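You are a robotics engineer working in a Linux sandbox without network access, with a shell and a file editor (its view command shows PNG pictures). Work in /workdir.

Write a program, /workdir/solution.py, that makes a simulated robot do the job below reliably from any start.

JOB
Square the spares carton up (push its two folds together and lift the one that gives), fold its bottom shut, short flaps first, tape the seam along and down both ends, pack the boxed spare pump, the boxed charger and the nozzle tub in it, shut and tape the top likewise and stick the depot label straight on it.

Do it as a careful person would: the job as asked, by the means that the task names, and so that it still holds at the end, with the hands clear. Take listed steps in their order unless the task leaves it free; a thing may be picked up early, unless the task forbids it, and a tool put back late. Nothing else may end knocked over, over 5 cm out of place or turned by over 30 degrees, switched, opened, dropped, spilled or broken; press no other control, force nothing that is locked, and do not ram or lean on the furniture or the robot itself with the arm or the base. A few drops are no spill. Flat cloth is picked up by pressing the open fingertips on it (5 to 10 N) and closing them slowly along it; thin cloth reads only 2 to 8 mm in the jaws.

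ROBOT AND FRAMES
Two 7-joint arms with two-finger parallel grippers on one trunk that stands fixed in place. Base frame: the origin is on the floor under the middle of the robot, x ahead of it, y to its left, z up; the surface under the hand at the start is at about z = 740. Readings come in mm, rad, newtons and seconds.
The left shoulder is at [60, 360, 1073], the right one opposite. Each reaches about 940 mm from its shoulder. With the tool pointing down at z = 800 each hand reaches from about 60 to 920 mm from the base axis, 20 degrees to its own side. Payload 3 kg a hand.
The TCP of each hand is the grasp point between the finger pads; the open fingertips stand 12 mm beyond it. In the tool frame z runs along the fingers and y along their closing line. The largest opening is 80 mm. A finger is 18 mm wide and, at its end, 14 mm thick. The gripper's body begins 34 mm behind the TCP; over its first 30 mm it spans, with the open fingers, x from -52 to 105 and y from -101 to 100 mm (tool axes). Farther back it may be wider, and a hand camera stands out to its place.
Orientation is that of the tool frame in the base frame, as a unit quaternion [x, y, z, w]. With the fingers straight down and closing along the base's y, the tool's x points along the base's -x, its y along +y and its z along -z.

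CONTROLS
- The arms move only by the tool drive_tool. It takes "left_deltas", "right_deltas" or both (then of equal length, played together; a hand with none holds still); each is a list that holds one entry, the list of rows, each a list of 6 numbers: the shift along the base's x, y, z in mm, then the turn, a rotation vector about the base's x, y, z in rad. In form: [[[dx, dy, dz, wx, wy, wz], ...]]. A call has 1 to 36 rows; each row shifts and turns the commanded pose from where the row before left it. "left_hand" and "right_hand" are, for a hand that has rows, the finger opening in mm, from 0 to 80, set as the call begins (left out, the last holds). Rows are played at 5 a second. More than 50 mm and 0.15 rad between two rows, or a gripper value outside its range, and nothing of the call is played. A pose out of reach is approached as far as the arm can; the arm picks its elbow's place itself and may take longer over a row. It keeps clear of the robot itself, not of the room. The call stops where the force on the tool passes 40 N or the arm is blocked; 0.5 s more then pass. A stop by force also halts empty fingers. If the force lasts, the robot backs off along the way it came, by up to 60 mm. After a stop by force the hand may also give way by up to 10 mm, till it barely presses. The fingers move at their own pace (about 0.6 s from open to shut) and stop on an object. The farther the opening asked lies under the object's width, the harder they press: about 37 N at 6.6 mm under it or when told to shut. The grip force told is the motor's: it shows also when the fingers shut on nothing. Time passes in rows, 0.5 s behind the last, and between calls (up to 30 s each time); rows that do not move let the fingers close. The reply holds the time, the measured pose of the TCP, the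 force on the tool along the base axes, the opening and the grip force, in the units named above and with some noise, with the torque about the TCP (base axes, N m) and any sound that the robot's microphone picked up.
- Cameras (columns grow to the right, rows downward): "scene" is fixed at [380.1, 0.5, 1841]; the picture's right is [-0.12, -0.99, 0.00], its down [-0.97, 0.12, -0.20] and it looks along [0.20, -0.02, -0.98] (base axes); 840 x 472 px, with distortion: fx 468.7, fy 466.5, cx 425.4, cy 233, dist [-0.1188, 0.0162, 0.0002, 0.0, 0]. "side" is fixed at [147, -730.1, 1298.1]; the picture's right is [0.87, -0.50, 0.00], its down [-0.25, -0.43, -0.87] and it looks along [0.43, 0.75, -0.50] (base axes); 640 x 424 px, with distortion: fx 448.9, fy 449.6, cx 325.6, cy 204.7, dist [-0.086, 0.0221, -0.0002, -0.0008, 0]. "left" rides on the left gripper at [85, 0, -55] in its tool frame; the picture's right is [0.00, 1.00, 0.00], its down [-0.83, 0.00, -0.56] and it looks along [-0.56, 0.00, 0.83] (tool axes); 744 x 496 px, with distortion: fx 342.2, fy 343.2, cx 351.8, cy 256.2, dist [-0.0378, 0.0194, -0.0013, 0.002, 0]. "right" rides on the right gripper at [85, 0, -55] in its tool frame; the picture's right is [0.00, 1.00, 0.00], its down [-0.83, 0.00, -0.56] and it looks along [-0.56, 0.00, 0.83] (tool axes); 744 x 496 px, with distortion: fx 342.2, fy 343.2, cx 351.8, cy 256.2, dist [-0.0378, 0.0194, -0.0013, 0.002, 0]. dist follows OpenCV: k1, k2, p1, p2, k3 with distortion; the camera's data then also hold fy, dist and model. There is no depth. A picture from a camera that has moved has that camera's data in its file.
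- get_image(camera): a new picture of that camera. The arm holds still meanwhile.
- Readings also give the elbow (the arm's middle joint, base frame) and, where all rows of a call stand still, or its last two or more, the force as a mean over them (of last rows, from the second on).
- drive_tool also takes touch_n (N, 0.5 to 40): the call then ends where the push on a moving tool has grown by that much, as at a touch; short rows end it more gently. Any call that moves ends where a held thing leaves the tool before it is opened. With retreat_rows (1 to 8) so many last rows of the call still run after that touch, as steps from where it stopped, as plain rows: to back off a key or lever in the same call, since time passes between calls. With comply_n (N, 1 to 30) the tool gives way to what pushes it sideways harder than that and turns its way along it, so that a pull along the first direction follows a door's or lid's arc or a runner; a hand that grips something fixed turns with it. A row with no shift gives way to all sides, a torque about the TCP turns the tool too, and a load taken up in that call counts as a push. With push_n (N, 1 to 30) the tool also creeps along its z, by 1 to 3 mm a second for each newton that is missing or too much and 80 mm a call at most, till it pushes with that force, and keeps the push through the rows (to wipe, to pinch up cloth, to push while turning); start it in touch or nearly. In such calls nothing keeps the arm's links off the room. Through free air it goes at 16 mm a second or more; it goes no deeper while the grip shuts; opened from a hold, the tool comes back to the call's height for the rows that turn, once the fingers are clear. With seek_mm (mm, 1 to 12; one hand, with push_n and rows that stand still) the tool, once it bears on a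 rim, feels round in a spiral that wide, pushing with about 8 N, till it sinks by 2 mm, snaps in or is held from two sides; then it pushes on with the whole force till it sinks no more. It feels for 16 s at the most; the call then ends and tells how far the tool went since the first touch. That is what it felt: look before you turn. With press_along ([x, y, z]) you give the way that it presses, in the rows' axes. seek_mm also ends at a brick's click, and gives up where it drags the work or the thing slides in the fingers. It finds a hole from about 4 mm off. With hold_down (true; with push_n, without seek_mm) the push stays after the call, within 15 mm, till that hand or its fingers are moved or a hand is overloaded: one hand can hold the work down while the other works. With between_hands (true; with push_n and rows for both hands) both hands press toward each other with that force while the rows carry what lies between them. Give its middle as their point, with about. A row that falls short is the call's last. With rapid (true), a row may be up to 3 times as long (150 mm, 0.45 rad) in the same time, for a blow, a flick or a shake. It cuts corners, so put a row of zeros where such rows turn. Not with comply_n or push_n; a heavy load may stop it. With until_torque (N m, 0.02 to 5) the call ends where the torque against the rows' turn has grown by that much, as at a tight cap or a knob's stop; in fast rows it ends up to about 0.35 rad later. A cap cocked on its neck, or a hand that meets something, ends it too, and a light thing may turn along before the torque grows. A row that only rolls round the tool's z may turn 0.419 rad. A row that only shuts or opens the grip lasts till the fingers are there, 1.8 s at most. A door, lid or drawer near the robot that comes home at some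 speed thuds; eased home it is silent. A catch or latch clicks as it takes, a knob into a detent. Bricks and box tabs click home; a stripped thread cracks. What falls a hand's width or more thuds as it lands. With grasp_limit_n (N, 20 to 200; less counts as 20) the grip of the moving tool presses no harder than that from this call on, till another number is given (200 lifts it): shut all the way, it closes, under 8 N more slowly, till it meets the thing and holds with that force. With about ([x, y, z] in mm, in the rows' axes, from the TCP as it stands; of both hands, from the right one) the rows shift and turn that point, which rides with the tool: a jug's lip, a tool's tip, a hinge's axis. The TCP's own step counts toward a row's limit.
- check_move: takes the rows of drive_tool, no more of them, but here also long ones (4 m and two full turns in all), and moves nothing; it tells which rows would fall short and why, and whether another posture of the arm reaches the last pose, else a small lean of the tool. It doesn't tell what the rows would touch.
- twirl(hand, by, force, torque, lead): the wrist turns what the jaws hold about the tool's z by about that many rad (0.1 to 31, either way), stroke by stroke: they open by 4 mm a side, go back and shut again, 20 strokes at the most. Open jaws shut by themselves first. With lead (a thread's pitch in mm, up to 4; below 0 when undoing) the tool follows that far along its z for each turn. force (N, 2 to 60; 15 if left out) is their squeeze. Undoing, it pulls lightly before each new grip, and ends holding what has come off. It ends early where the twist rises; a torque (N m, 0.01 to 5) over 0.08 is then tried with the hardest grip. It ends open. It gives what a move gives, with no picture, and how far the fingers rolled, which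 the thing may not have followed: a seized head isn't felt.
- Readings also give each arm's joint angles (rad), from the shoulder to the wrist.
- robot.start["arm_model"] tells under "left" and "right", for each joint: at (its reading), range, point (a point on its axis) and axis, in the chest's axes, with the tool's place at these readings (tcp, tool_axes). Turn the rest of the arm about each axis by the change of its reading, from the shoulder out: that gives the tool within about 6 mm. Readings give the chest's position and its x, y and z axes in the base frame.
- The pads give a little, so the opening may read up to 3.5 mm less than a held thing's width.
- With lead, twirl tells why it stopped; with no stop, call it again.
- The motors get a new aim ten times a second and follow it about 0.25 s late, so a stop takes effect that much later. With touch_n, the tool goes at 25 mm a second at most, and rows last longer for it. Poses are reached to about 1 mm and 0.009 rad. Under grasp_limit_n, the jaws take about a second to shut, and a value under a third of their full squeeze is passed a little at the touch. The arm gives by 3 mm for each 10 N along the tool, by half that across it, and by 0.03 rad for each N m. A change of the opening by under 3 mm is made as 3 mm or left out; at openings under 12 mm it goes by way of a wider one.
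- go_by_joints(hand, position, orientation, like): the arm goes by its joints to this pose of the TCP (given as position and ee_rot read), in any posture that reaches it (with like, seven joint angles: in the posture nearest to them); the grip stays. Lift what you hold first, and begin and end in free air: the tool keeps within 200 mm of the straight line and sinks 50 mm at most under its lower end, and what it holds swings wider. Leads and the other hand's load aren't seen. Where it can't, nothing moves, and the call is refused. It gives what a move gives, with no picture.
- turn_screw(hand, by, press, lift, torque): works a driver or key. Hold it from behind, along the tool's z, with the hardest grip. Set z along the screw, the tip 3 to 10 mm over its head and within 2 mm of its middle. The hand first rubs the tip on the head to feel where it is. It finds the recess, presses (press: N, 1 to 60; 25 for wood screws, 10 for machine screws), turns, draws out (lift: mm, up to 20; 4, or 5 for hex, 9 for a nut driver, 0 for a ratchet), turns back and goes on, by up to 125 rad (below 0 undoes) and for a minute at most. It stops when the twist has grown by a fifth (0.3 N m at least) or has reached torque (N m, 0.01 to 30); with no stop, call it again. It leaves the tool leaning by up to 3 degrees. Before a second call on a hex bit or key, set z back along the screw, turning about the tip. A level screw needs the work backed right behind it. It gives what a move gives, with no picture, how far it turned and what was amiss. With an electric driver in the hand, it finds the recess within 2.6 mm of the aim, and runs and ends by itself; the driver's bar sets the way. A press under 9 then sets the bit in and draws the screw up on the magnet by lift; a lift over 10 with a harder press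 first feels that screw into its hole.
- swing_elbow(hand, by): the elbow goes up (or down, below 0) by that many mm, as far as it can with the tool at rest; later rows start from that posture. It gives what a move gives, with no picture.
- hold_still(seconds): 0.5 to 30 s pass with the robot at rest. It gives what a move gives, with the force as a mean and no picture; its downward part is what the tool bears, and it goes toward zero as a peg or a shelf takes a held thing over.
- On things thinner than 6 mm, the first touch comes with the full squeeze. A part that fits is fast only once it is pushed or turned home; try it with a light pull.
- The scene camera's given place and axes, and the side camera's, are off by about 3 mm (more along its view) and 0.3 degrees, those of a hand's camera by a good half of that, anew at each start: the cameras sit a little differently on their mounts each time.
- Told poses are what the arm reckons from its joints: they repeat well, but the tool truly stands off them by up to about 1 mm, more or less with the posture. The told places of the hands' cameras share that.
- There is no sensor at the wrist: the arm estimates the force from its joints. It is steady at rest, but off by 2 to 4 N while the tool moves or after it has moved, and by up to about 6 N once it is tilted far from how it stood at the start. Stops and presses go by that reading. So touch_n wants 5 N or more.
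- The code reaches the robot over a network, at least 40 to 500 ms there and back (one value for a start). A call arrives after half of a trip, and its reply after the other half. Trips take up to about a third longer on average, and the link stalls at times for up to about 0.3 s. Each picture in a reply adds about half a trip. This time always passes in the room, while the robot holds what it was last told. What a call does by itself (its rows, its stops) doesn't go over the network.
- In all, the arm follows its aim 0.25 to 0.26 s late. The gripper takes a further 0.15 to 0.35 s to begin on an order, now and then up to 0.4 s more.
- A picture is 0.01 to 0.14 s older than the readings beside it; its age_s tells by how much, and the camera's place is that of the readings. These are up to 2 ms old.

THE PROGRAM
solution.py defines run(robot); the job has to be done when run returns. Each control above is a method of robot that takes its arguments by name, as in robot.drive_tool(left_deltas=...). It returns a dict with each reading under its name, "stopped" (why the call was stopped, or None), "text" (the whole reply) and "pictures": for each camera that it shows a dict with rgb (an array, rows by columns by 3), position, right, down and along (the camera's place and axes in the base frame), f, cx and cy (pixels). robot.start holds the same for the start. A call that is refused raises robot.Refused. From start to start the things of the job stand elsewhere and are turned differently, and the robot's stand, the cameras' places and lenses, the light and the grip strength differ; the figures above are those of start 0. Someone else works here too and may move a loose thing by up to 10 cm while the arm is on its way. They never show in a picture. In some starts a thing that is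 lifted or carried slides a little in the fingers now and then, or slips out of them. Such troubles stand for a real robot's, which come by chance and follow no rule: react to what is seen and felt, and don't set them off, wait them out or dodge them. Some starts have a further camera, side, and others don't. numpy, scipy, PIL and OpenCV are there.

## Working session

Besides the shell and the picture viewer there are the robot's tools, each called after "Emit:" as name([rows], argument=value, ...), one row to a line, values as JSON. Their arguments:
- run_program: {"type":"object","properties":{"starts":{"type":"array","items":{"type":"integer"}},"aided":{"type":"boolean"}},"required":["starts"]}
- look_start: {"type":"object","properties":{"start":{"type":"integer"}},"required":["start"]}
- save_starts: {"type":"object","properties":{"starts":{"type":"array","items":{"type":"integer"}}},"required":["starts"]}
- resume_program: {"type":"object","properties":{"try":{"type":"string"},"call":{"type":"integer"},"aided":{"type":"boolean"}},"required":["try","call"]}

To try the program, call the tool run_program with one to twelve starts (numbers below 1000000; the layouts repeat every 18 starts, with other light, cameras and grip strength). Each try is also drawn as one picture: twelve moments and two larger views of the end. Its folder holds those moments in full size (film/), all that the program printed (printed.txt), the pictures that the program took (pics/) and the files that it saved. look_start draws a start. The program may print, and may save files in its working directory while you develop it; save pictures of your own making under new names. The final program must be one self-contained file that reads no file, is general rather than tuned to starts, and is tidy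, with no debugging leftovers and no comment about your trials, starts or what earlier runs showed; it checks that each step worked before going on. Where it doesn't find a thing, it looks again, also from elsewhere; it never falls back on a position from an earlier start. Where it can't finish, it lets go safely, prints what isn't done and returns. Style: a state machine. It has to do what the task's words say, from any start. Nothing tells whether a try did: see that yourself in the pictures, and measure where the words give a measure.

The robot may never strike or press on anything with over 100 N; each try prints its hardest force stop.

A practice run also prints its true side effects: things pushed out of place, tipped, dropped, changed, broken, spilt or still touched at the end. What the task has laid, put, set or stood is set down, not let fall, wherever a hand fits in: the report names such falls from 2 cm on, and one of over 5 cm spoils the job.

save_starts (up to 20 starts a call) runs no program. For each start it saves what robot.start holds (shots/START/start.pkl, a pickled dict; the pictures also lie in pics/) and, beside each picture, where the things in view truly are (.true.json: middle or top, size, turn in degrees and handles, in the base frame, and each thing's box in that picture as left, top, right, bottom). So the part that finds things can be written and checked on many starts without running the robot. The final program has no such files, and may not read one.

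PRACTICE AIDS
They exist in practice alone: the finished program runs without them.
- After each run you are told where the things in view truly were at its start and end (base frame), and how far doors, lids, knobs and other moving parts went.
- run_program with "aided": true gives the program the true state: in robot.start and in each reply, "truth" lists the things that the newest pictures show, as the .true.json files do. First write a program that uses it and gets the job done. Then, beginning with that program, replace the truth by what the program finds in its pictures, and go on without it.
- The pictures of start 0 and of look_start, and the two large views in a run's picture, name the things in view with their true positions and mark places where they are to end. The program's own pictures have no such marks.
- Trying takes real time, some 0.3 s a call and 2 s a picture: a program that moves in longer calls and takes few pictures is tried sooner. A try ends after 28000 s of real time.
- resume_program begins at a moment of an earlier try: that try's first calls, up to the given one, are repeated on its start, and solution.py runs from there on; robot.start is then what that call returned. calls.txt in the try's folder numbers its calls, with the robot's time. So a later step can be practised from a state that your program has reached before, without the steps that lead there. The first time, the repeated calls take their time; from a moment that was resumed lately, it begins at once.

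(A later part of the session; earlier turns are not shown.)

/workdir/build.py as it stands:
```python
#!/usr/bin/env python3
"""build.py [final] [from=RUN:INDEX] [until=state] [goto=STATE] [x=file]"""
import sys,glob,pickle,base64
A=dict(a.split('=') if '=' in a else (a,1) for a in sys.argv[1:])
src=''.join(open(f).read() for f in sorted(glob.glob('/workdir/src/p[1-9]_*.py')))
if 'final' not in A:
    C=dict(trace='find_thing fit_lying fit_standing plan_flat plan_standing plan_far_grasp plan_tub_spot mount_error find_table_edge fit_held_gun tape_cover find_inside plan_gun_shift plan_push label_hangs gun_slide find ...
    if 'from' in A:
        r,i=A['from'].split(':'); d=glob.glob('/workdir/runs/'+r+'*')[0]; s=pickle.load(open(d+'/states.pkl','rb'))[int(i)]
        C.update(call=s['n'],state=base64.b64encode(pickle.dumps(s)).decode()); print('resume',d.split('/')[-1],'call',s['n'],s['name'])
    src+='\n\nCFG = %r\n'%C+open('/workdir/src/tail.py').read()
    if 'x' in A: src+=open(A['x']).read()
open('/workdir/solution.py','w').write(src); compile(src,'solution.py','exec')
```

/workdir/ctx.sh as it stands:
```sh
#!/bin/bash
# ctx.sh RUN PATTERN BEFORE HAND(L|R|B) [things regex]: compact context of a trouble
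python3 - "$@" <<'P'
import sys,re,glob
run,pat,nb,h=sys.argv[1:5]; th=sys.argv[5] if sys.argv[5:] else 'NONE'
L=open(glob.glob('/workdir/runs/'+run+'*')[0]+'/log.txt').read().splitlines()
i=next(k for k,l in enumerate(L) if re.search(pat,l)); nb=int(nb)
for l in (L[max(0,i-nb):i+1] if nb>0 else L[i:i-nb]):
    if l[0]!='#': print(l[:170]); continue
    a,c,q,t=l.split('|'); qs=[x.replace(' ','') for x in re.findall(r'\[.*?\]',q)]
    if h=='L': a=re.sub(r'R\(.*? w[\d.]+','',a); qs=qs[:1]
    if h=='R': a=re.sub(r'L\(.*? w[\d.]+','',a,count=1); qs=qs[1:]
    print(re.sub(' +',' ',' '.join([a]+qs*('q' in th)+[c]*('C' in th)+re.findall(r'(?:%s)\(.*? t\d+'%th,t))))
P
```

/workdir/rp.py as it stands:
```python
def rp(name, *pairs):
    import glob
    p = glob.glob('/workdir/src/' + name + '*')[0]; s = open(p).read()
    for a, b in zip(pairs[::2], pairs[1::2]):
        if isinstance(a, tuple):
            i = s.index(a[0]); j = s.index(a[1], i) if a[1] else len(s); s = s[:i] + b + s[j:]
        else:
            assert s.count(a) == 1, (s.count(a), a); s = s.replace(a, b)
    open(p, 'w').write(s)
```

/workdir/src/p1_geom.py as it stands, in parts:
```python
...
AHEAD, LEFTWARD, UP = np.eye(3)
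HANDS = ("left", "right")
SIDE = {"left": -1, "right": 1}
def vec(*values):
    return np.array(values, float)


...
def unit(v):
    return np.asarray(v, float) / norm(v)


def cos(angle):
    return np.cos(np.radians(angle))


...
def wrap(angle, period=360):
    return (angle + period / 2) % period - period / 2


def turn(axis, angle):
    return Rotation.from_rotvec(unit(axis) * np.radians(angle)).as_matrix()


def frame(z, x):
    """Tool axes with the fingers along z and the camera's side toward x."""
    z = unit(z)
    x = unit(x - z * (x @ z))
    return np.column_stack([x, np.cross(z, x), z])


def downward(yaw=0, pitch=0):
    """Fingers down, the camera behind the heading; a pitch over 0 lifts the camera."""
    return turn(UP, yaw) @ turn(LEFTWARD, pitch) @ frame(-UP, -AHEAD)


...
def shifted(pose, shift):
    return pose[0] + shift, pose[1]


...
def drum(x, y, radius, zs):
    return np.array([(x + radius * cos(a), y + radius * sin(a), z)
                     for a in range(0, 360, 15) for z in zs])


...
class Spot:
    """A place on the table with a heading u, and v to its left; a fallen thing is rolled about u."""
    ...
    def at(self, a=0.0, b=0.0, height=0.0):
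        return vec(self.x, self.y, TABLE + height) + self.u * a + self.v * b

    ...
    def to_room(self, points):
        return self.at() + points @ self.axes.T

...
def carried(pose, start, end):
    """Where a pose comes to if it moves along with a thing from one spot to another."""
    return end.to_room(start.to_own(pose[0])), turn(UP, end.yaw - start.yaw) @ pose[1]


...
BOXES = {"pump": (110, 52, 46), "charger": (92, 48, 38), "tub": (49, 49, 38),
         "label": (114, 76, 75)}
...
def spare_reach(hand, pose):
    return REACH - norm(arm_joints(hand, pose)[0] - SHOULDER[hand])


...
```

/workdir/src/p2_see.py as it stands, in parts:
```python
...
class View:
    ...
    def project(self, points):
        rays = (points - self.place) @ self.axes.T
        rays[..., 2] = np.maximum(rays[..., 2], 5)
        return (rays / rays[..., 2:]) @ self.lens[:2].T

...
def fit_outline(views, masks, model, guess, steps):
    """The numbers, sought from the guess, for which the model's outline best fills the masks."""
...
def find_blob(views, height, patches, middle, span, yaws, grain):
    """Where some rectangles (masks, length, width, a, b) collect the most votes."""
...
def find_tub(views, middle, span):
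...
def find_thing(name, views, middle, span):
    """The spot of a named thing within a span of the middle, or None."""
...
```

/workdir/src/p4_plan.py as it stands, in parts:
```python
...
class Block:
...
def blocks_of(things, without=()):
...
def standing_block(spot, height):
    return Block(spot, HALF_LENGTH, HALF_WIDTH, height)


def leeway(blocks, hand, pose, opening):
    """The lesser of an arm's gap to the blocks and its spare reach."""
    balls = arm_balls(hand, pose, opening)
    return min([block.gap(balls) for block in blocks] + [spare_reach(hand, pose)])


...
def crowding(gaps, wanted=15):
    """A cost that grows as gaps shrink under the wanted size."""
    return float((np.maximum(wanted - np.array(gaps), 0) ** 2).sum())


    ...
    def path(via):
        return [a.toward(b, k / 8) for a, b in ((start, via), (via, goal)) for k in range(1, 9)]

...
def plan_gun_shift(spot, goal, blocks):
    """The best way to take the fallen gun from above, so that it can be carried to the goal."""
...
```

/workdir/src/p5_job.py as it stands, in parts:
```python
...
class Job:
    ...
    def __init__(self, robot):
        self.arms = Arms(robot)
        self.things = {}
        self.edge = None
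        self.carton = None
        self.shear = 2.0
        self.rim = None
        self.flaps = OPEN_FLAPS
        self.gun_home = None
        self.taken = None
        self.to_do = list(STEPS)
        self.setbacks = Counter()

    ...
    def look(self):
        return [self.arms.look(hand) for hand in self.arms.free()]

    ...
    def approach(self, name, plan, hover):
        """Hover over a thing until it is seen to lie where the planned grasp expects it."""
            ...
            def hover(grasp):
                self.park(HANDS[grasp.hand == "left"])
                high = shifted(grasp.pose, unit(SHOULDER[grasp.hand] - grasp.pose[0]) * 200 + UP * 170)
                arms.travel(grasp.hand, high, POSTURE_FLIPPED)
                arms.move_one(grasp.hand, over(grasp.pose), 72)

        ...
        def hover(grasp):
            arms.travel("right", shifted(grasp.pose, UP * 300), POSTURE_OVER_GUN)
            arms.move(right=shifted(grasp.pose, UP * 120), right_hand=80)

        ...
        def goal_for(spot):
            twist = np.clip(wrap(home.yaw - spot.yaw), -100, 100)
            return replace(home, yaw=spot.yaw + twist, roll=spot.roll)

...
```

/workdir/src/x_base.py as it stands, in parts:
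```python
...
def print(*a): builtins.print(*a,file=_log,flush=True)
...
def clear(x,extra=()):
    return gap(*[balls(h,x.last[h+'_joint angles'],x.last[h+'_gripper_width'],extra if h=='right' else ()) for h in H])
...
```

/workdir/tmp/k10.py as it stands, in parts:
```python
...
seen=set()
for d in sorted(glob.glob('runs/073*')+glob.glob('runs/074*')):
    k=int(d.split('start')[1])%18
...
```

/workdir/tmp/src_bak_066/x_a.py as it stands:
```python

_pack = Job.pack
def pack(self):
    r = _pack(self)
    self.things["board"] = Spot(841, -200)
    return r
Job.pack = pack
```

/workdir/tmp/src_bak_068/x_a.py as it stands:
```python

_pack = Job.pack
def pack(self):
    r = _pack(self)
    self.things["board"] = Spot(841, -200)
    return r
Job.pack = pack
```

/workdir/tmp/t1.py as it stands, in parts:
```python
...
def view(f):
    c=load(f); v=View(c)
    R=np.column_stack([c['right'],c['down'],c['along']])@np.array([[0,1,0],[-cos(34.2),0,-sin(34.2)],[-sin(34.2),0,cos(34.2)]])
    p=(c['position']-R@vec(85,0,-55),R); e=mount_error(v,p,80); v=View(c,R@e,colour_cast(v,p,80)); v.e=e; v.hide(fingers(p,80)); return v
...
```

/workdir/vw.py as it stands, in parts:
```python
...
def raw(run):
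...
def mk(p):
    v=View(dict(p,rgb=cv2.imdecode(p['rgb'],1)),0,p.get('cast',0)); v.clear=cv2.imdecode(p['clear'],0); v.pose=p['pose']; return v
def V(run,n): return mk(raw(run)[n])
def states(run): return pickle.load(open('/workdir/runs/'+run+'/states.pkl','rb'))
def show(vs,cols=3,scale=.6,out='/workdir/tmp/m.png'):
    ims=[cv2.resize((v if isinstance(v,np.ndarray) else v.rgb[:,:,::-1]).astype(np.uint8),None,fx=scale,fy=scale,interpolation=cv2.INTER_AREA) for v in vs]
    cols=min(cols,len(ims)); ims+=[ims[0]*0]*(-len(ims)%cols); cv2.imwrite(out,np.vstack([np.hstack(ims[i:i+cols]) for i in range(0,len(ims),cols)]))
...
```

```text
truly, parts that move: spares carton back wall turns from 90 (shut) to 0 (open) degrees: 178 at the start, 51.4 to 178 on the way, 90.1 at the end; spares carton back bottom flap turns from 90 (shut) to 0 (open) degrees: 0 at the start, -2.5 to 90.3 on the way, 90 at the end; spares carton right wall turns from 90 (shut) to 0 (open) degrees: 2 at the start, 2 to 128.6 on the way, 89.9 at the end; spares carton right bottom flap turns from 90 (shut) to 0 (open) degrees: -0 at the start, -0 to 99.1 on the way, 89.7 at the end; spares carton back top flap turns from 90 (shut) to 0 (open) degrees: 0 at the start, 0 to 90.3 on the way, 90.2 at the end; spares carton right top flap turns from 90 (shut) to 0 (open) degrees: -0 at the start, -0 to 99.7 on the way, 90 at the end; spares carton front bottom flap turns from 90 (shut) to 0 (open) degrees: 0 at the start, 0 to 90.3 on the way, 90 at the end; spares carton left wall turns from 90 (shut) to 0 (open) degrees: 2 at the start, 2 to 128.6 on the way, 89.9 at the end

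start 134: the program ran to its end; ended at 843 s after 344 calls; force stops 0; side effects: none; picture: runs/082_start134/film.png
truly, at the start (base frame, mm): spares carton middle [576.0, -133.0, 742.0], turned -76.0 degrees; boxed spare pump middle [502.0, 95.0, 763.0], turned 134.0 degrees; spares carton inside top [533.0, -144.0, 828.0], turned -76.0 degrees; boxed charger middle [686.0, 117.0, 759.0], turned 119.0 degrees; nozzle tub middle [784.0, -77.0, 759.0], turned -27.0 degrees; depot label middle [828.0, 88.0, 815.0], turned -90.0 degrees; spares carton back bottom flap middle [527.0, -321.0, 752.0], turned to 0.0 degrees (shut 90.0, open 0.0); spares carton right bottom flap middle [540.0, -354.0, 745.0], turned to -0.0 degrees (shut 90.0, open 0.0); spares carton front bottom flap middle [485.0, -157.0, 742.0], turned to 0.0 degrees (shut 90.0, open 0.0); spares carton left bottom flap middle [480.0, -122.0, 749.0], turned to 0.0 degrees (shut 90.0, open 0.0); spares carton back wall middle [618.0, -298.0, 752.0], turned to 178.0 degrees (shut 90.0, open 0.0); spares carton right wall middle [627.0, -332.0, 745.0], turned to 2.0 degrees (shut 90.0, open 0.0); spares carton left wall middle [567.0, -99.0, 749.0], turned to 2.0 degrees (shut 90.0, open 0.0); label feeder middle [854.0, 88.0, 777.0], turned -90.0 degrees; spares carton back top flap middle [709.0, -275.0, 752.0], turned to 0.0 degrees (shut 90.0, open 0.0); spares carton front top flap middle [667.0, -110.0, 742.0], turned to 0.0 degrees (shut 90.0, open 0.0)
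truly, at the end (base frame, mm): spares carton middle [641.0, -168.0, 792.0], turned -69.0 degrees; boxed spare pump middle [608.0, -277.0, 770.0], turned -163.0 degrees; spares carton inside top [560.0, -199.0, 748.0], turned -69.0 degrees; boxed charger middle [548.0, -103.0, 766.0], turned -159.0 degrees; nozzle tub middle [573.0, -196.0, 762.0], turned -146.0 degrees; depot label middle [603.0, -188.0, 845.0], turned -158.0 degrees; spares carton left top flap middle [532.0, -126.0, 839.0], turned to 90.0 degrees (shut 90.0, open 0.0); spares carton right top flap middle [589.0, -273.0, 839.0], turned to 90.0 degrees (shut 90.0, open 0.0); spares carton left wall middle [516.0, -86.0, 792.0], turned to 89.5 degrees (shut 90.0, open 0.0); spares carton right wall middle [605.0, -314.0, 792.0], turned to 89.5 degrees (shut 90.0, open 0.0); red tape gun middle [671.0, -561.0, 769.0], turned 5.0 degrees; spares carton front top flap middle [601.0, -183.0, 843.0], turned to 90.2 degrees (shut 90.0, open 0.0); spares carton back top flap middle [520.0, -216.0, 843.0], turned to 90.2 degrees (shut 90.0, open 0.0); spares carton left bottom flap middle [532.0, -126.0, 745.0], turned to 89.7 degrees (shut 90.0, open 0.0); spares carton right bottom flap middle [589.0, -273.0, 745.0], turned to 89.7 degrees (shut 90.0, open 0.0); spares carton back wall middle [480.0, -232.0, 792.0], turned to 90.5 degrees (shut 90.0, open 0.0)
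truly, parts that move: spares carton back bottom flap turns from 90 (shut) to 0 (open) degrees: 0 at the start, -2.9 to 90.3 on the way, 90 at the end; spares carton right bottom flap turns from 90 (shut) to 0 (open) degrees: -0 at the start, -0 to 101 on the way, 89.7 at the end; spares carton front bottom flap turns from 90 (shut) to 0 (open) degrees: 0 at the start, 0 to 90.3 on the way, 90 at the end; spares carton left bottom flap turns from 90 (shut) to 0 (open) degrees: 0 at the start, 0 to 101.7 on the way, 89.7 at the end; spares carton back wall turns from 90 (shut) to 0 (open) degrees: 178 at the start, 50.6 to 178 on the way, 90.5 at the end; spares carton right wall turns from 90 (shut) to 0 (open) degrees: 2 at the start, 2 to 129.4 on the way, 89.5 at the end; spares carton left wall turns from 90 (shut) to 0 (open) degrees: 2 at the start, 2 to 129.4 on the way, 89.5 at the end; spares carton back top flap turns from 90 (shut) to 0 (open) degrees: 0 at the start, 0 to 90.3 on the way, 90.2 at the end
```

```bash
cd /workdir && ./tails.py 082 | cut -c1-90; ./ctx.sh 082_start127 'TROUBLE restore_gun stopped' 12 R 'gun' | cut -c1-190; ./ctx.sh 082_start127 'TROUBLE restore_gun stopped' -4 R 'gun' | cut -c1-190; grep -h "^==\|TROUBLE" runs/082_start117/log.txt runs/082_start128/log.txt | cut -d' ' -f2,3 | tr '\n' ';'
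```

```text
082_start117 bottom L/R, top(+bottom) L/R [66, 53, 110, 109]
082_start124 bottom L/R, top(+bottom) L/R [65, 52, 110, 100]
082_start125 bottom L/R, top(+bottom) L/R [68, 52, 110, 108]
082_start126 bottom L/R, top(+bottom) L/R [67, 53, 110, 108]
082_start127 bottom L/R, top(+bottom) L/R [58, 56, 110, 101]
082_start128 bottom L/R, top(+bottom) L/R [62, 57, 110, 106]
082_start129 bottom L/R, top(+bottom) L/R [59, 60, 110, 110]
082_start130 bottom L/R, top(+bottom) L/R [62, 53, 107, 107]
082_start131 bottom L/R, top(+bottom) L/R [64, 49, 108, 103]
082_start132 bottom L/R, top(+bottom) L/R [63, 53, 109, 106]
082_start133 bottom L/R, top(+bottom) L/R [66, 56, 110, 110]
082_start134 bottom L/R, top(+bottom) L/R [63, 61, 110, 110]
#178 436s park:1 R(657,-461,940) f(-1,0,0) w0.0 gun(762,-470,769) y96 t0
#179 438s hover:3 R(766,-522,1036) f(-1,0,1) w0.0 gun(762,-470,769) y96 t0
#180 439s hover:5 R(766,-522,936) f(-2,1,0) w75.9 gun(762,-470,769) y96 t0
  >181 find_thing gun S(763.2,-467.4,96.9) ('(762,-470,769)', 96.0, 0) 0.3s
#182 441s raise_hand:3 R(766,-522,1086) f(-1,1,-1) w75.9 gun(762,-470,769) y96 t0
  >182 plan_gun_shift  G(right (785,-521,766) gap -12 yaw 96) 0.0s
#183 443s park:1 R(766,-522,1086) f(-1,2,0) w75.9 gun(762,-470,769) y96 t0
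#184 444s hover:3 R(786,-522,1036) f(-1,1,1) w75.9 gun(762,-470,769) y96 t0
#185 445s hover:5 R(785,-521,936) f(-1,1,2) w75.9 gun(762,-470,769) y96 t0
  >186 find_thing gun S(763.2,-467.0,96.7) ('(762,-470,769)', 96.0, 0) 0.3s
#187 449s shift_gun:4 R(784,-522,786) f(-1,0,0) w59.9 gun(762,-470,769) y96 t0
!STOP stopped in row 13 (right hand): the force on the tool passed its limit at 40 N (the readings are from after the stop); the commanded pose is now the m
!TROUBLE restore_gun stopped in row 13 (right hand): the force on the tool passed its limit at 40 N (the readings are from after the stop); the commanded pose is now the 
!TROUBLE restore_gun stopped in row 13 (right hand): the force on the tool passed its limit at 40 N (the readings are from after the stop); the commanded pose is now the 
== 14 recover call 187 grip 0.1
#188 450s clear_hands:6 R(785,-522,786) f(-1,0,1) w59.9 gun(762,-470,769) y96 t0
#189 452s clear_hands:6 R(785,-522,786) f(-3,0,5) w59.9 gun(762,-470,769) y96 t0
0 survey;1 arrange;2 fetch_tub;3 square_up;4 stand_up;5 place;6 fold;7 place;8 take_gun;9 tape;10 return_gun;11 check_tape;12 place;13 turn_over;14 place;15 pack;16 place;17 pack;18 place;19 pack;pack the;20 recover;21 repack;22 place;23 pack;24 place;25 fold;26 place;27 take_gun;28 tape;29 return_gun;30 check_tape;31 place;32 take_label;33 stick_label;34 press_label;0 survey;1 arrange;2 fetch_tub;3 square_up;4 stand_up;5 place;6 fold;7 place;8 take_gun;9 tape;10 return_gun;11 check_tape;12 place;13 turn_over;14 place;15 pack;16 place;17 pack;pack the;18 recover;19 repack;20 place;21 pack;22 place;23 pack;24 place;25 fold;26 place;27 take_gun;28 tape;29 return_gun;return_gun the;30 recover;31 place;32 restore_gun;33 check_tape;34 place;35 take_label;36 stick_label;37 press_label;
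```

```bash
cd /workdir && ./ctx.sh 082_start127 'TROUBLE restore_gun stopped' -90 R 'gun' | grep -v "park\|clear_hands\|raise_hand\|overviews\|sight_standing\|recover:" | cut -c1-150; grep -m3 "find_table_edge\|plan_standing" runs/082_start127/log.txt | cut -c1-150
```

```text
!TROUBLE restore_gun stopped in row 13 (right hand): the force on the tool passed its limit at 40 N (the readings are from after the stop); the comman
== 14 recover call 187 grip 0.1
  >203 find_thing gun S(763.0,-468.8,98.0) ('(762,-470,769)', 96.0, 0) 1.1s
  >208 fit_standing carton S(496.4,-158.7,-67.8) [78.8 90.  87.2] ('(414,-189,876)', -68.0, 90) 0.3s
== 15 place call 208 grip 0.0
  >208 plan_standing  S(525.0,-185.0,-68.0) 2.8s
#209 487s place:5 R(553,-297,903) f(-1,2,-1) w63.8 
#210 489s place:8 R(549,-286,903) f(5,-12,-2) w63.8 
#211 492s place:10 R(576,-313,911) f(6,-12,-1) w63.8 
#212 494s place:13 R(580,-320,904) f(2,0,-2) w63.8 
#213 497s place:14 R(606,-387,1073) f(1,1,0) w63.8 gun(762,-470,769) y96 t0
  >218 fit_standing carton S(525.4,-185.3,-67.2) [80.  87.2 86.3] ('(445,-218,876)', -67.0, 90) 0.3s
== 16 restore_gun call 218 grip 0.0
  >218 plan_gun_shift  G(right (786,-522,766) gap -12 yaw 97) 0.0s
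#220 511s hover:3 R(786,-522,1036) f(-1,0,1) w79.9 gun(762,-470,769) y96 t0
#221 512s hover:5 R(786,-523,936) f(-1,0,1) w75.9 gun(762,-470,769) y96 t0
  >222 find_thing gun S(763.2,-467.0,97.0) ('(762,-470,769)', 96.0, 0) 0.3s
#223 517s shift_gun:4 R(786,-519,783) f(-12,1,30) w59.9 gun(762,-470,769) y96 t0
#224 518s handling_gun:3 R(786,-519,782) f(-13,0,30) w22.3 g(0,2,27) gun(762,-470,769) y96 t0
#225 519s handling_gun:3 R(786,-519,782) f(-13,-1,29) w22.3 g(0,1,27) gun(762,-470,769) y96 t0
#226 522s shift_gun:6 R(746,-552,827) f(-1,2,1) w0.0 gun(750,-499,769) y99 t0
!STOP stopped in row 11 (right hand): the held thing left the tool; the commanded pose is now the measured one
#227 524s handling_gun:8 R(746,-552,827) f(-1,2,1) w59.8 gun(750,-499,769) y99 t0
#228 525s handling_gun:8 R(746,-552,827) f(-1,2,1) w59.8 gun(750,-499,769) y99 t0
!TROUBLE restore_gun the gun slipped out of the right hand
== 17 recover call 228 grip 0.0
  >244 find_thing gun S(751.4,-498.4,100.6) ('(750,-499,769)', 99.0, 0) 0.9s
  >249 fit_standing carton S(526.1,-187.2,-67.4) [80.4 86.9 86.6] ('(445,-218,876)', -67.0, 90) 0.3s
== 18 place call 249 grip 0.1
  >249 plan_standing  S(526.1,-187.2,-67.4) 2.9s
== 19 restore_gun call 249 grip 0.1
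  >249 plan_gun_shift  G(right (782,-579,766) gap 3 yaw 100) 0.0s
#251 568s hover:3 R(782,-579,1037) f(-1,0,0) w79.8 gun(750,-499,769) y99 t0
#252 569s hover:5 R(782,-580,937) f(0,0,1) w75.7 gun(750,-499,769) y99 t0
  >253 find_thing gun S(751.2,-496.6,99.4) ('(750,-499,769)', 99.0, 0) 0.3s
#254 573s shift_gun:4 R(781,-578,766) f(-1,-1,1) w59.8 gun(750,-499,769) y99 t0
#255 575s handling_gun:3 R(781,-578,766) f(0,0,1) w22.0 g(39,2,-1) gun(750,-499,769) y99 t0
#256 576s handling_gun:3 R(781,-578,766) f(0,1,1) w22.0 g(39,2,-1) gun(750,-499,769) y99 t0
#257 584s shift_gun:6 R(568,-624,808) f(-4,-1,-2) w22.0 g(40,2,-21) gun(636,-571,789) y26 t8
#258 586s shift_gun:6 R(568,-624,774) f(-9,2,16) w22.0 g(42,1,-8) gun(637,-570,770) y27 t1
#259 588s handling_gun:8 R(568,-623,775) f(-1,0,0) w60.1 gun(637,-570,769) y27 t0
#260 590s handling_gun:8 R(569,-623,757) f(-1,0,3) w60.1 gun(637,-570,769) y27 t0
#261 591s handling_gun:8 R(569,-624,757) f(-1,1,3) w60.1 gun(637,-570,769) y27 t0
#262 594s shift_gun:8 R(569,-623,1006) f(-1,0,-1) w60.1 gun(637,-570,769) y27 t0
#263 596s shift_gun:8 R(569,-624,1016) f(-2,0,0) w60.1 gun(637,-570,769) y27 t0
== 20 check_tape call 263 grip 0.1
  >268 fit_standing carton S(526.0,-187.6,-67.7) [80.9 84.3 84.6] ('(445,-218,876)', -67.0, 90) 0.3s
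  >268 tape_cover  [0.8 0.8 0.8 0.8 0.7 0.7 0.9] 0.0s
  >4 find_table_edge carton 370.00 ('(561,-194,742)', -91.0, 0) 0.0s
  >18 plan_standing  S(540.0,-200.0,-80.0) 1.5s
  >56 plan_standing  S(525.0,-185.0,-68.0) 3.3s
```

```bash
cd /workdir && cat vw.py; cat src/x_a.py; cat tmp/y2.py; python3 - <<'EOF'
from vw import *
r='080_start106'
ims=[]
for n in (206,207,210,211,214,215,218,219,233):
    v=V(r,n); c=v.project(vec(762,-259,764)).astype(int)
    x0,y0=np.clip(c[0]-70,0,744-140),np.clip(c[1]-70,0,496-140)
    a=v.rgb[y0:y0+140,x0:x0+140,::-1].clip(0,255).astype(np.uint8)
    m=(np.dstack([v.grey,v.green,v.yellow])*255*v.clear[...,None]).astype(np.uint8)[y0:y0+140,x0:x0+140]
    ims.append(np.vstack([a,m]))
cv2.imwrite('tmp/m.png',np.hstack(ims))
EOF
```

```text
import sys,glob,pickle,time
exec(''.join(open(f).read() for f in sorted(glob.glob('/workdir/src/p[1-5]_*.py'))))
def raw(run):
    out={}
    for fn in sorted(glob.glob('/workdir/runs/'+run+'/views*.pkl')):
        f=open(fn,'rb')
        while True:
            try: n,h,w,p=pickle.load(f)
            except EOFError: break
            out[n]=dict(p,hand=h,where=w)
    C={}
    for n in sorted(out):
        p=out[n]
        if 'cast' not in p:
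            if p['hand'] not in C: C[p['hand']]=colour_cast(mk(p),p['pose'],p['width'])
            p['cast']=C[p['hand']]
    return out
def mk(p):
    v=View(dict(p,rgb=cv2.imdecode(p['rgb'],1)),0,p.get('cast',0)); v.clear=cv2.imdecode(p['clear'],0); v.pose=p['pose']; return v
def V(run,n): return mk(raw(run)[n])
def states(run): return pickle.load(open('/workdir/runs/'+run+'/states.pkl','rb'))
def show(vs,cols=3,scale=.6,out='/workdir/tmp/m.png'):
    ims=[cv2.resize((v if isinstance(v,np.ndarray) else v.rgb[:,:,::-1]).astype(np.uint8),None,fx=scale,fy=scale,interpolation=cv2.INTER_AREA) for v in vs]
    cols=min(cols,len(ims)); ims+=[ims[0]*0]*(-len(ims)%cols); cv2.imwrite(out,np.vstack([np.hstack(ims[i:i+cols]) for i in range(0,len(ims),cols)]))
if __name__=='__main__':
    R=raw(sys.argv[1]); show([mk(R[int(n)]) for n in sys.argv[2:]])
def experiment(job):
    arms = job.arms
    blocks = [standing_block(job.carton, LOW_RIM + FLAP)]
    for name, drop, roll in (("pump", vec(600, 170, 860), 90), ("charger", vec(560, 300, 860), -90), ("tub", vec(770, -280, 870), 90)):
        g = job.approach(name, lambda s: plan_grasp(name, s, blocks), lambda g: job.hover(g, 110))
        arms.move_one(g.hand, g.pose, step=12)
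        arms.take(g.hand, name, 20)
        arms.move_one(g.hand, shifted(g.pose, UP * 130))
        if name == "tub":
            arms.move_one(g.hand, (drop + UP * 60, downward(60, 8)))
            arms.move_one(g.hand, (vec(760, -260, 830), downward(80, -60)))
        else:
            arms.move_one(g.hand, (drop + UP * 60, downward(0, 8)))
            arms.move_one(g.hand, (drop, turn(AHEAD, -80) @ downward(0, 8)))
        arms.grip(g.hand, 80)
        job.raise_hand(g.hand)
        job.park(g.hand)
    for views in job.overviews():
        pass
    for name, full in (("pump", "boxed spare pump"), ("charger", "boxed charger"), ("tub", "nozzle tub")):
        t = _D["T"][full]; _p("TRUTH", name, {k: t[k] for k in ("centre", "yaw", "tilt")})
        g = plan_grasp(name, Spot(*t["centre"][:2], t["yaw"]), blocks)
        job.hover(g, 110); arms.look(g.hand); job.raise_hand(g.hand)
from vw import *
import re,vw
_b=vw.find_blob
def fb(*a):
    global sc; r=_b(*a); sc=r[1]; return r
vw.find_blob=fb
for run in sorted(glob.glob('runs/'+sys.argv[1]+'*')):
    run=run[5:]; R=raw(run); S=states(run); out=[]
    for l in open('runs/'+run+'/log.txt'):
        m=re.match(r"  >(\d+) find_thing (tub|label) (\S+) \('(.*?)'",l)
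        if m:
            n=int(m[1]); t=Spot(*eval(m[4])[:2]); two='approach' not in R[n]['where']; vs=[mk(R[k]) for k in (n-1,n)[1-two:]]
            if m[2]=='tub':
                r=find_tub(vs,t,350 if two else 110); out.append('%s%s(%.2f)'%('S' if two else 'h',r and '%.0f'%r.distance(t),sc))
            elif eval(m[4])[2]>835: out.append('LABEL '+' '.join('%.2f'%find_printed(v,'label',t,40,105)[1] for v in vs))
        m=re.match(r"  >(\d+) find_inside",l)
        if m:
            n=int(m[1]); j=[s for s in S if s['n']<n][-1]['job']; nm=first(i for i in ITEMS if i in j['things'])
            v=mk(R[n]); find_inside(v,'tub',Spot(*j['carton'][1:])); out.append('in-%s(%.2f)'%(nm[0],sc))
    print(run,*out)
```

View /workdir/tmp/m.png

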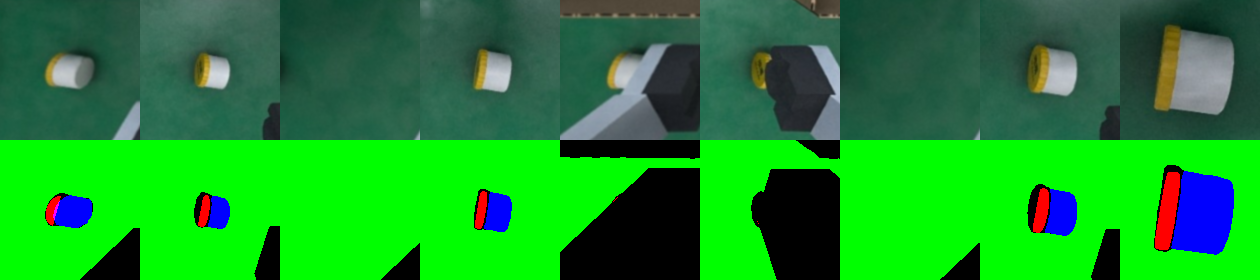

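```bash
cd /workdir && cp -r src src_082 && python3 - <<'EOF'
from rp import rp
rp('p2','''def find_printed(view''','''def find_toppled_tub(views, middle, span):
    """The tub on its side: a yellow rim next to a grey body, with the green table around them."""
    radius, half = BOXES["tub"][0] / 2, BOXES["tub"][2] / 2
    rims, bodies, grounds = zip(*[(view.yellow, view.grey, view.green) for view in views])
    patches = [(rims, 4, 24, 15), (bodies, 20, 24, -4)] + [(grounds, 20, 8, 0, b) for b in (-52, 52)]
    spot, score = find_blob(views, 2 * radius - 3, patches, middle, span + 80, range(0, 360, 15), 2)
    if score < 0.7:
        return None
    shape = drum(radius, 0, radius, (-half, half))[:, ::-1]
    return Spot(*fit_outline(views, [~ground for ground in grounds],
                             lambda *place: [Spot(*place).to_room(shape)],
                             (spot.x, spot.y, spot.yaw), (3, 3, 6)), roll=90)


def find_printed(view''',
'''        return find_tub(views, middle, span)
''','''        return find_tub(views, middle, span) or find_toppled_tub(views, middle, span)
''',
'''    spot, score = find_blob([view], height + 7, [([mask], length - 4, width - 4)], carton, 170,
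                            carton.yaw + np.arange(0, 180, 5), 2)
    return spot if score > 0.15 else None
''','''    for breadth in [width - 4] + [6] * (name == "tub"):
        spot, score = find_blob([view], height + 7, [([mask], length - 4, breadth)], carton, 170,
                                carton.yaw + np.arange(0, 180, 5), 2)
        if score > 0.15:
            return spot
    return None
''',
'''"""An item's spot in the open carton, or None."""''','''"""An item's spot in the open carton, or None; of a toppled tub only the rim shows yellow."""''')
rp('p4','''    yaws, alongs, rolls = (((spot.yaw, spot.yaw + 180), (0, 8, 16, -6), (0, -12, 12))
                           if name != "tub" else (range(0, 360, 20), (0,), (0,)))
    for hand, yaw, along, roll in product(HANDS, yaws, alongs, rolls):
        easy = 60 * SIDE[hand]
        heading = replace(spot, yaw=wrap(yaw - easy) + easy)
''','''    yaws, alongs, rolls = (((0, 180), (0, 8, 16, -6), (0, -12, 12)) if name != "tub"
                           else (range(0, 360, spot.roll or 20), (0,), (0,)))
    for hand, yaw, along, roll in product(HANDS, yaws, alongs, rolls):
        easy = 60 * SIDE[hand]
        heading = replace(spot, yaw=wrap(spot.yaw + yaw - easy) + easy)
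''',
'''    for flip, pitch, along in product((0, 180), (0, -17, 17, -35, 35), (-56, -85)):
        yaw = wrap(spot.yaw + flip - easy) + easy
        pose = spot.at(along, -15.5 * cos(spot.roll), 26), downward(yaw, pitch)
        gap = min(leeway(blocks, "right", end, 60) for end in (pose, carried(pose, spot, goal)))
        cost = crowding([gap], 20) + crowding([-abs(yaw - easy)], -80) + abs(pitch) / 2 - along
''','''    for flip, pitch, along, lean in product((0, 180), (0, -17, 17, -35, 35), (-56, -85), (0, -15, 15)):
        yaw = wrap(spot.yaw + flip - easy) + easy
        pose = spot.at(along, -15.5 * cos(spot.roll), 26), turn(spot.u, lean) @ downward(yaw, pitch)
        gap = min(leeway(blocks, "right", end, 60)
                  for end in (pose, carried(levelled(pose), spot, goal)))
        cost = (crowding([gap], 20) + crowding([-abs(yaw - easy)], -80)
                + abs(pitch) / 2 - along + 14 * abs(lean))
''')
rp('p1','''def way_between(''','''def levelled(pose):
    """The pose with the fingers' closing line turned level."""
    line = unit(pose[1][:, 1] * (1, 1, 0))
    x, _, z = (axis - line * (axis @ line) for axis in pose[1].T)
    return pose[0], frame(z, x)


def way_between(''')
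rp('p5','''        way = [carried(pose, spot, end) for end in (spot, replace(goal, yaw=spot.yaw), goal)]
''','''        way = [pose] + [carried(levelled(pose), spot, end)
                        for end in (replace(goal, yaw=spot.yaw), goal)]
''',
'''find_tub([arms.look(hand)], goal, 200) or goal''','''find_thing("tub", [arms.look(hand)], goal, 200) or goal''')
EOF
cat > tmp/y5.py <<'EOF'
import sys; sys.path.insert(0,'/workdir')
from vw import *
import vw
_b=vw.find_blob
def fb(*a):
    global sc; r=_b(*a); sc=r; return r
vw.find_blob=fb
R=raw('080_start106')
for ns in ((206,207),(210,211),(214,215),(218,219),(233,)):
    t=time.time(); vs=[mk(R[n]) for n in ns]; r=find_thing('tub',vs,Spot(750,-230),350 if len(ns)>1 else 110); print(ns,r and np.round([r.x,r.y,r.yaw,r.roll]),'%.2f'%sc[1],'%.1fs'%(time.time()-t))
# false positives: every overview pair of two batches
out=[]
for run in sorted(glob.glob('runs/082*')+glob.glob('runs/074*')):
    R=raw(run[5:])
    for n in R:
        if n+1 in R and R[n]['pose'][0][2]>1100 and abs(R[n]['pose'][1][1,1])>0.99:
            r=find_toppled_tub([mk(R[n]),mk(R[n+1])],Spot(750,-200),350); out.append((round(sc[1],2),run[5:],n,round(sc[0].x),round(sc[0].y)))
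print(len(out),sorted(out)[-6:])
s=[s for s in states('082_start127') if s['name']=='restore_gun'][1]; j=s['job']
S=lambda t:Spot(*t[1:]); things={k:S(v) for k,v in j['things'].items()}
blocks=blocks_of(things,['gun'])+[standing_block(S(j['carton']),j['rim']+40)]
for dx in (-40,-20,0,20,35):
    g=plan_gun_shift(replace(things['gun'],x=things['gun'].x+dx),S(j['gun_home']),blocks); print(dx,g.pose[0].round(),round(g.gap),round(g.yaw),g.pose[1][:,2].round(2))
EOF
python3 tmp/y5.py; tail -2 runs/080_start106/calls.txt
```

```text
(206, 207) [ 762. -259.  257.   90.] 1.00 0.4s
(210, 211) [ 762. -259.  261.   90.] 1.00 0.4s
(214, 215) [551. 265.  80.  90.] 0.75 0.4s
(218, 219) [ 761. -259.  264.   90.] 1.00 0.4s
(233,) [ 763. -258.  261.   90.] 1.00 0.1s
49 [(0.75, '082_start129', 111, 717, 242), (0.75, '082_start130', 3, 444, 273), (0.75, '082_start131', 3, 551, 172), (0.75, '082_start132', 3, 513, 226), (0.75, '082_start133', 3, 582, 223), (0.75, '082_start134', 3, 789, -84)]
-40 [ 746. -522.  766.] 24 98 [ 0.  0. -1.]
-20 [ 766. -522.  766.] 8 98 [ 0.08 -0.57 -0.82]
0 [ 790. -551.  766.] 4 98 [ 0.13  0.6  -0.79]
20 [ 810. -551.  766.] -6 98 [ 0.13  0.6  -0.79]
35 [ 825. -551.  766.] -11 98 [ 0.2   0.32 -0.92]
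233 531.0 s get_image
234 532.6 s drive_tool
```

```bash
cd /workdir && python3 - <<'EOF'
from rp import rp
rp('p2','    if score < 0.7:\n','    if score < 0.85:\n')
EOF
grep -n "score < 0.85" src/p2_see.py; ./build.py && python3 mock.py 4 && ./build.py from=082_start127:16 until=check_tape
```

```text
250:    if score < 0.85:
['299:0', '452:7', '402:12x', '405:4']
resume 082_start127 call 218 restore_gun
```

Emit:
resume_program(try="082_start127", call=218, aided=true)

```text
start 127: the program ran to its end; ended at 889 s after 202 calls; force stops 1, the hardest at 40 N; side effects: none; picture: runs/083_start127/film.png
truly, at the start (base frame, mm): spares carton middle [561.0, -194.0, 742.0], turned -91.0 degrees; boxed spare pump middle [461.0, 114.0, 763.0], turned -61.0 degrees; spares carton inside top [516.0, -193.0, 828.0], turned -91.0 degrees; boxed charger middle [592.0, 45.0, 759.0], turned -126.0 degrees; nozzle tub middle [777.0, -110.0, 759.0], turned 144.0 degrees; depot label middle [770.0, 47.0, 815.0], turned -66.0 degrees; spares carton back wall middle [558.0, -363.0, 752.0], turned to 178.0 degrees (shut 90.0, open 0.0); spares carton back bottom flap middle [464.0, -362.0, 752.0], turned to 0.0 degrees (shut 90.0, open 0.0); spares carton right wall middle [558.0, -399.0, 745.0], turned to 2.0 degrees (shut 90.0, open 0.0); spares carton right bottom flap middle [468.0, -397.0, 745.0], turned to -0.0 degrees (shut 90.0, open 0.0); spares carton back top flap middle [652.0, -365.0, 752.0], turned to 0.0 degrees (shut 90.0, open 0.0); spares carton front bottom flap middle [467.0, -192.0, 742.0], turned to 0.0 degrees (shut 90.0, open 0.0); spares carton left wall middle [561.0, -159.0, 749.0], turned to 2.0 degrees (shut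 90.0, open 0.0); spares carton left bottom flap middle [471.0, -157.0, 749.0], turned to 0.0 degrees (shut 90.0, open 0.0); spares carton right top flap middle [648.0, -400.0, 745.0], turned to -0.0 degrees (shut 90.0, open 0.0); spares carton front top flap middle [654.0, -195.0, 742.0], turned to 0.0 degrees (shut 90.0, open 0.0)
truly, at the end (base frame, mm): spares carton middle [445.0, -218.0, 876.0], turned -67.0 degrees; boxed spare pump middle [461.0, 114.0, 763.0], turned -61.0 degrees; spares carton inside top [525.0, -185.0, 921.0], turned -67.0 degrees; boxed charger middle [592.0, 45.0, 759.0], turned -126.0 degrees; nozzle tub middle [752.0, -109.0, 759.0], turned 144.0 degrees; depot label middle [770.0, 47.0, 815.0], turned -66.0 degrees; spares carton right bottom flap middle [555.0, -258.0, 923.0], turned to 89.9 degrees (shut 90.0, open 0.0); spares carton right wall middle [572.0, -298.0, 876.0], turned to 89.6 degrees (shut 90.0, open 0.0); spares carton front bottom flap middle [484.0, -202.0, 927.0], turned to 90.2 degrees (shut 90.0, open 0.0); spares carton back bottom flap middle [565.0, -169.0, 927.0], turned to 90.2 degrees (shut 90.0, open 0.0); spares carton right top flap middle [572.0, -298.0, 787.0], turned to -0.0 degrees (shut 90.0, open 0.0); spares carton left bottom flap middle [495.0, -113.0, 923.0], turned to 89.9 degrees (shut 90.0, open 0.0); spares carton back wall middle [605.0, -153.0, 876.0], turned to 90.4 degrees (shut 90.0, open 0.0); spares carton front top flap middle [445.0, -218.0, 783.0], turned to 0.6 degrees (shut 90.0, open 0.0)
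truly, parts that move: spares carton back wall turns from 90 (shut) to 0 (open) degrees: 178 at the start, 50.6 to 178 on the way, 90.4 at the end; spares carton back bottom flap turns from 90 (shut) to 0 (open) degrees: 0 at the start, -2.7 to 90.3 on the way, 90.2 at the end; spares carton right wall turns from 90 (shut) to 0 (open) degrees: 2 at the start, 2 to 129.4 on the way, 89.6 at the end; spares carton right bottom flap turns from 90 (shut) to 0 (open) degrees: -0 at the start, -0 to 101.3 on the way, 89.9 at the end; spares carton back top flap turns from 90 (shut) to 0 (open) degrees: 0 at the start, 0 to 4 on the way, 1.5 at the end; spares carton front bottom flap turns from 90 (shut) to 0 (open) degrees: 0 at the start, 0 to 90.3 on the way, 90.2 at the end; spares carton left wall turns from 90 (shut) to 0 (open) degrees: 2 at the start, 2 to 129.4 on the way, 89.6 at the end; spares carton left bottom flap turns from 90 (shut) to 0 (open) degrees: 0 at the start, 0 to 101.6 on the way, 89.9 at the end
Trouble in RESTORE_GUN: the gun is not seen well enough to be taken
Trouble in RESTORE_GUN: the gun is not seen well enough to be taken
Trouble in RESTORE_GUN: the gun is not seen well enough to be taken
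Trouble in RESTORE_GUN: the gun is not seen well enough to be taken
Not done: tape the bottom, turn the carton over, pack the pump, pack the charger, pack the tub, fold the top, tape the top, stick the label on
```

```bash
cd /workdir && grep "  >" runs/083_start127/log.txt | head -9 | cut -c1-140; python3 - <<'EOF'
from vw import *
R=raw('083_start127'); ns=[n for n in R if 'approach' in R[n]['where']][:2]; print(ns); show([mk(R[n]) for n in ns],2,0.6)
EOF
```

```text
  >218 plan_gun_shift  G(right (790,-551,766) gap 3 yaw 97) 0.1s
  >222 find_thing gun None ('(762,-470,769)', 96.0, 0) 0.8s
  >227 find_thing gun S(762.9,-469.0,97.2) ('(762,-470,769)', 96.0, 0) 1.0s
  >227 plan_gun_shift  G(right (789,-551,766) gap 5 yaw 97) 0.1s
  >231 find_thing gun None ('(762,-470,769)', 96.0, 0) 0.6s
  >236 find_thing gun S(763.3,-468.5,97.2) ('(762,-470,769)', 96.0, 0) 1.0s
  >236 plan_gun_shift  G(right (789,-551,766) gap 5 yaw 97) 0.1s
  >240 find_thing gun None ('(762,-470,769)', 96.0, 0) 0.7s
  >245 find_thing gun S(763.0,-469.0,97.2) ('(762,-470,769)', 96.0, 0) 1.1s
[222, 231]
```

View /workdir/tmp/m.png

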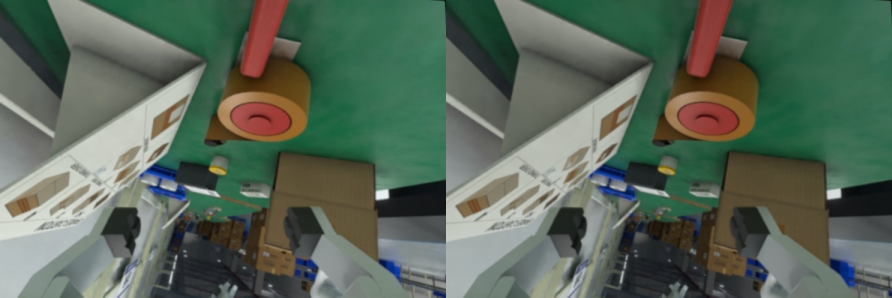

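```bash
cd /workdir && python3 - <<'EOF'
from rp import rp
rp('p5','''        for _ in range(6):
            grasp = self.approach("gun", lambda spot: plan_gun_shift(spot, goal_for(spot), blocks),
                                  lambda grasp: self.hover(grasp, 170))
''','''        def hover(grasp):
            back = grasp.pose[1][:, 2] * (-170, -170, 0)
            self.hover(replace(grasp, pose=shifted(grasp.pose, back)), 170)

        for _ in range(6):
            grasp = self.approach("gun", lambda spot: plan_gun_shift(spot, goal_for(spot), blocks), hover)
''')
EOF
./build.py && python3 mock.py 4 && ./build.py from=082_start127:16 until=check_tape
```

```text
['299:0', '452:7', '402:12x', '405:4']
resume 082_start127 call 218 restore_gun
```

Emit:
resume_program(try="082_start127", call=218, aided=true)

```text
start 127: the program ran to its end; ended at 628 s after 82 calls; force stops 0; side effects: none; picture: runs/084_start127/film.png
truly, at the start (base frame, mm): spares carton middle [561.0, -194.0, 742.0], turned -91.0 degrees; boxed spare pump middle [461.0, 114.0, 763.0], turned -61.0 degrees; spares carton inside top [516.0, -193.0, 828.0], turned -91.0 degrees; boxed charger middle [592.0, 45.0, 759.0], turned -126.0 degrees; nozzle tub middle [777.0, -110.0, 759.0], turned 144.0 degrees; depot label middle [770.0, 47.0, 815.0], turned -66.0 degrees; spares carton back wall middle [558.0, -363.0, 752.0], turned to 178.0 degrees (shut 90.0, open 0.0); spares carton back bottom flap middle [464.0, -362.0, 752.0], turned to 0.0 degrees (shut 90.0, open 0.0); spares carton right wall middle [558.0, -399.0, 745.0], turned to 2.0 degrees (shut 90.0, open 0.0); spares carton right bottom flap middle [468.0, -397.0, 745.0], turned to -0.0 degrees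 (shut 90.0, open 0.0); spares carton back top flap middle [652.0, -365.0, 752.0], turned to 0.0 degrees (shut 90.0, open 0.0); spares carton front bottom flap middle [467.0, -192.0, 742.0], turned to 0.0 degrees (shut 90.0, open 0.0); spares carton left wall middle [561.0, -159.0, 749.0], turned to 2.0 degrees (shut 90.0, open 0.0); spares carton left bottom flap middle [471.0, -157.0, 749.0], turned to 0.0 degrees (shut 90.0, open 0.0); spares carton right top flap middle [648.0, -400.0, 745.0], turned to -0.0 degrees (shut 90.0, open 0.0); spares carton front top flap middle [654.0, -195.0, 742.0], turned to 0.0 degrees (shut 90.0, open 0.0)
truly, at the end (base frame, mm): spares carton middle [445.0, -218.0, 876.0], turned -67.0 degrees; boxed spare pump middle [461.0, 114.0, 763.0], turned -61.0 degrees; spares carton inside top [525.0, -185.0, 921.0], turned -67.0 degrees; boxed charger middle [592.0, 45.0, 759.0], turned -126.0 degrees; nozzle tub middle [752.0, -109.0, 759.0], turned 144.0 degrees; depot label middle [770.0, 47.0, 815.0], turned -66.0 degrees; spares carton right bottom flap middle [555.0, -258.0, 923.0], turned to 89.9 degrees (shut 90.0, open 0.0); spares carton right wall middle [572.0, -298.0, 876.0], turned to 89.6 degrees (shut 90.0, open 0.0); spares carton front bottom flap middle [484.0, -202.0, 927.0], turned to 90.2 degrees (shut 90.0, open 0.0); spares carton back bottom flap middle [565.0, -169.0, 927.0], turned to 90.2 degrees (shut 90.0, open 0.0); spares carton right top flap middle [572.0, -298.0, 787.0], turned to -0.0 degrees (shut 90.0, open 0.0); spares carton left bottom flap middle [495.0, -113.0, 923.0], turned to 89.9 degrees (shut 90.0, open 0.0); spares carton back wall middle [605.0, -153.0, 876.0], turned to 90.4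 degrees (shut 90.0, open 0.0); spares carton front top flap middle [445.0, -218.0, 783.0], turned to 0.6 degrees (shut 90.0, open 0.0)
truly, parts that move: spares carton back wall turns from 90 (shut) to 0 (open) degrees: 178 at the start, 90.4 to 178 on the way, 90.4 at the end; spares carton back bottom flap turns from 90 (shut) to 0 (open) degrees: 0 at the start, 0 to 90.2 on the way, 90.2 at the end; spares carton right wall turns from 90 (shut) to 0 (open) degrees: 2 at the start, 2 to 89.6 on the way, 89.6 at the end; spares carton right bottom flap turns from 90 (shut) to 0 (open) degrees: -0 at the start, -0 to 89.9 on the way, 89.9 at the end; spares carton back top flap turns from 90 (shut) to 0 (open) degrees: 0 at the start, 0 to 1.5 on the way, 1.5 at the end; spares carton front bottom flap turns from 90 (shut) to 0 (open) degrees: 0 at the start, 0 to 90.2 on the way, 90.2 at the end; spares carton left wall turns from 90 (shut) to 0 (open) degrees: 2 at the start, 2 to 89.6 on the way, 89.6 at the end; spares carton left bottom flap turns from 90 (shut) to 0 (open) degrees: 0 at the start, 0 to 89.9 on the way, 89.9 at the end
Trouble in RESTORE_GUN: go_by_joints was refused: it found no way there; nothing moved
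Trouble in RESTORE_GUN: go_by_joints was refused: it found no way there; nothing moved
Trouble in RESTORE_GUN: go_by_joints was refused: it found no way there; nothing moved
Trouble in RESTORE_GUN: go_by_joints was refused: it found no way there; nothing moved
Not done: tape the bottom, turn the carton over, pack the pump, pack the charger, pack the tub, fold the top, tape the top, stick the label on
```

```bash
cd /workdir && python3 - <<'EOF'
from rp import rp
rp('p5','''            back = grasp.pose[1][:, 2] * (-170, -170, 0)
            self.hover(replace(grasp, pose=shifted(grasp.pose, back)), 170)
''','''            upright = grasp.pose[0], downward(grasp.yaw)
            short = max(10 - spare_reach("right", shifted(upright, UP * 270)), 0)
            self.hover(replace(grasp, pose=shifted(upright, -AHEAD * short)), 170)
''')
EOF
./build.py && python3 mock.py 4 && ./build.py from=082_start127:16 until=check_tape
```

```text
['299:0', '452:7', '402:12x', '405:4']
resume 082_start127 call 218 restore_gun
```

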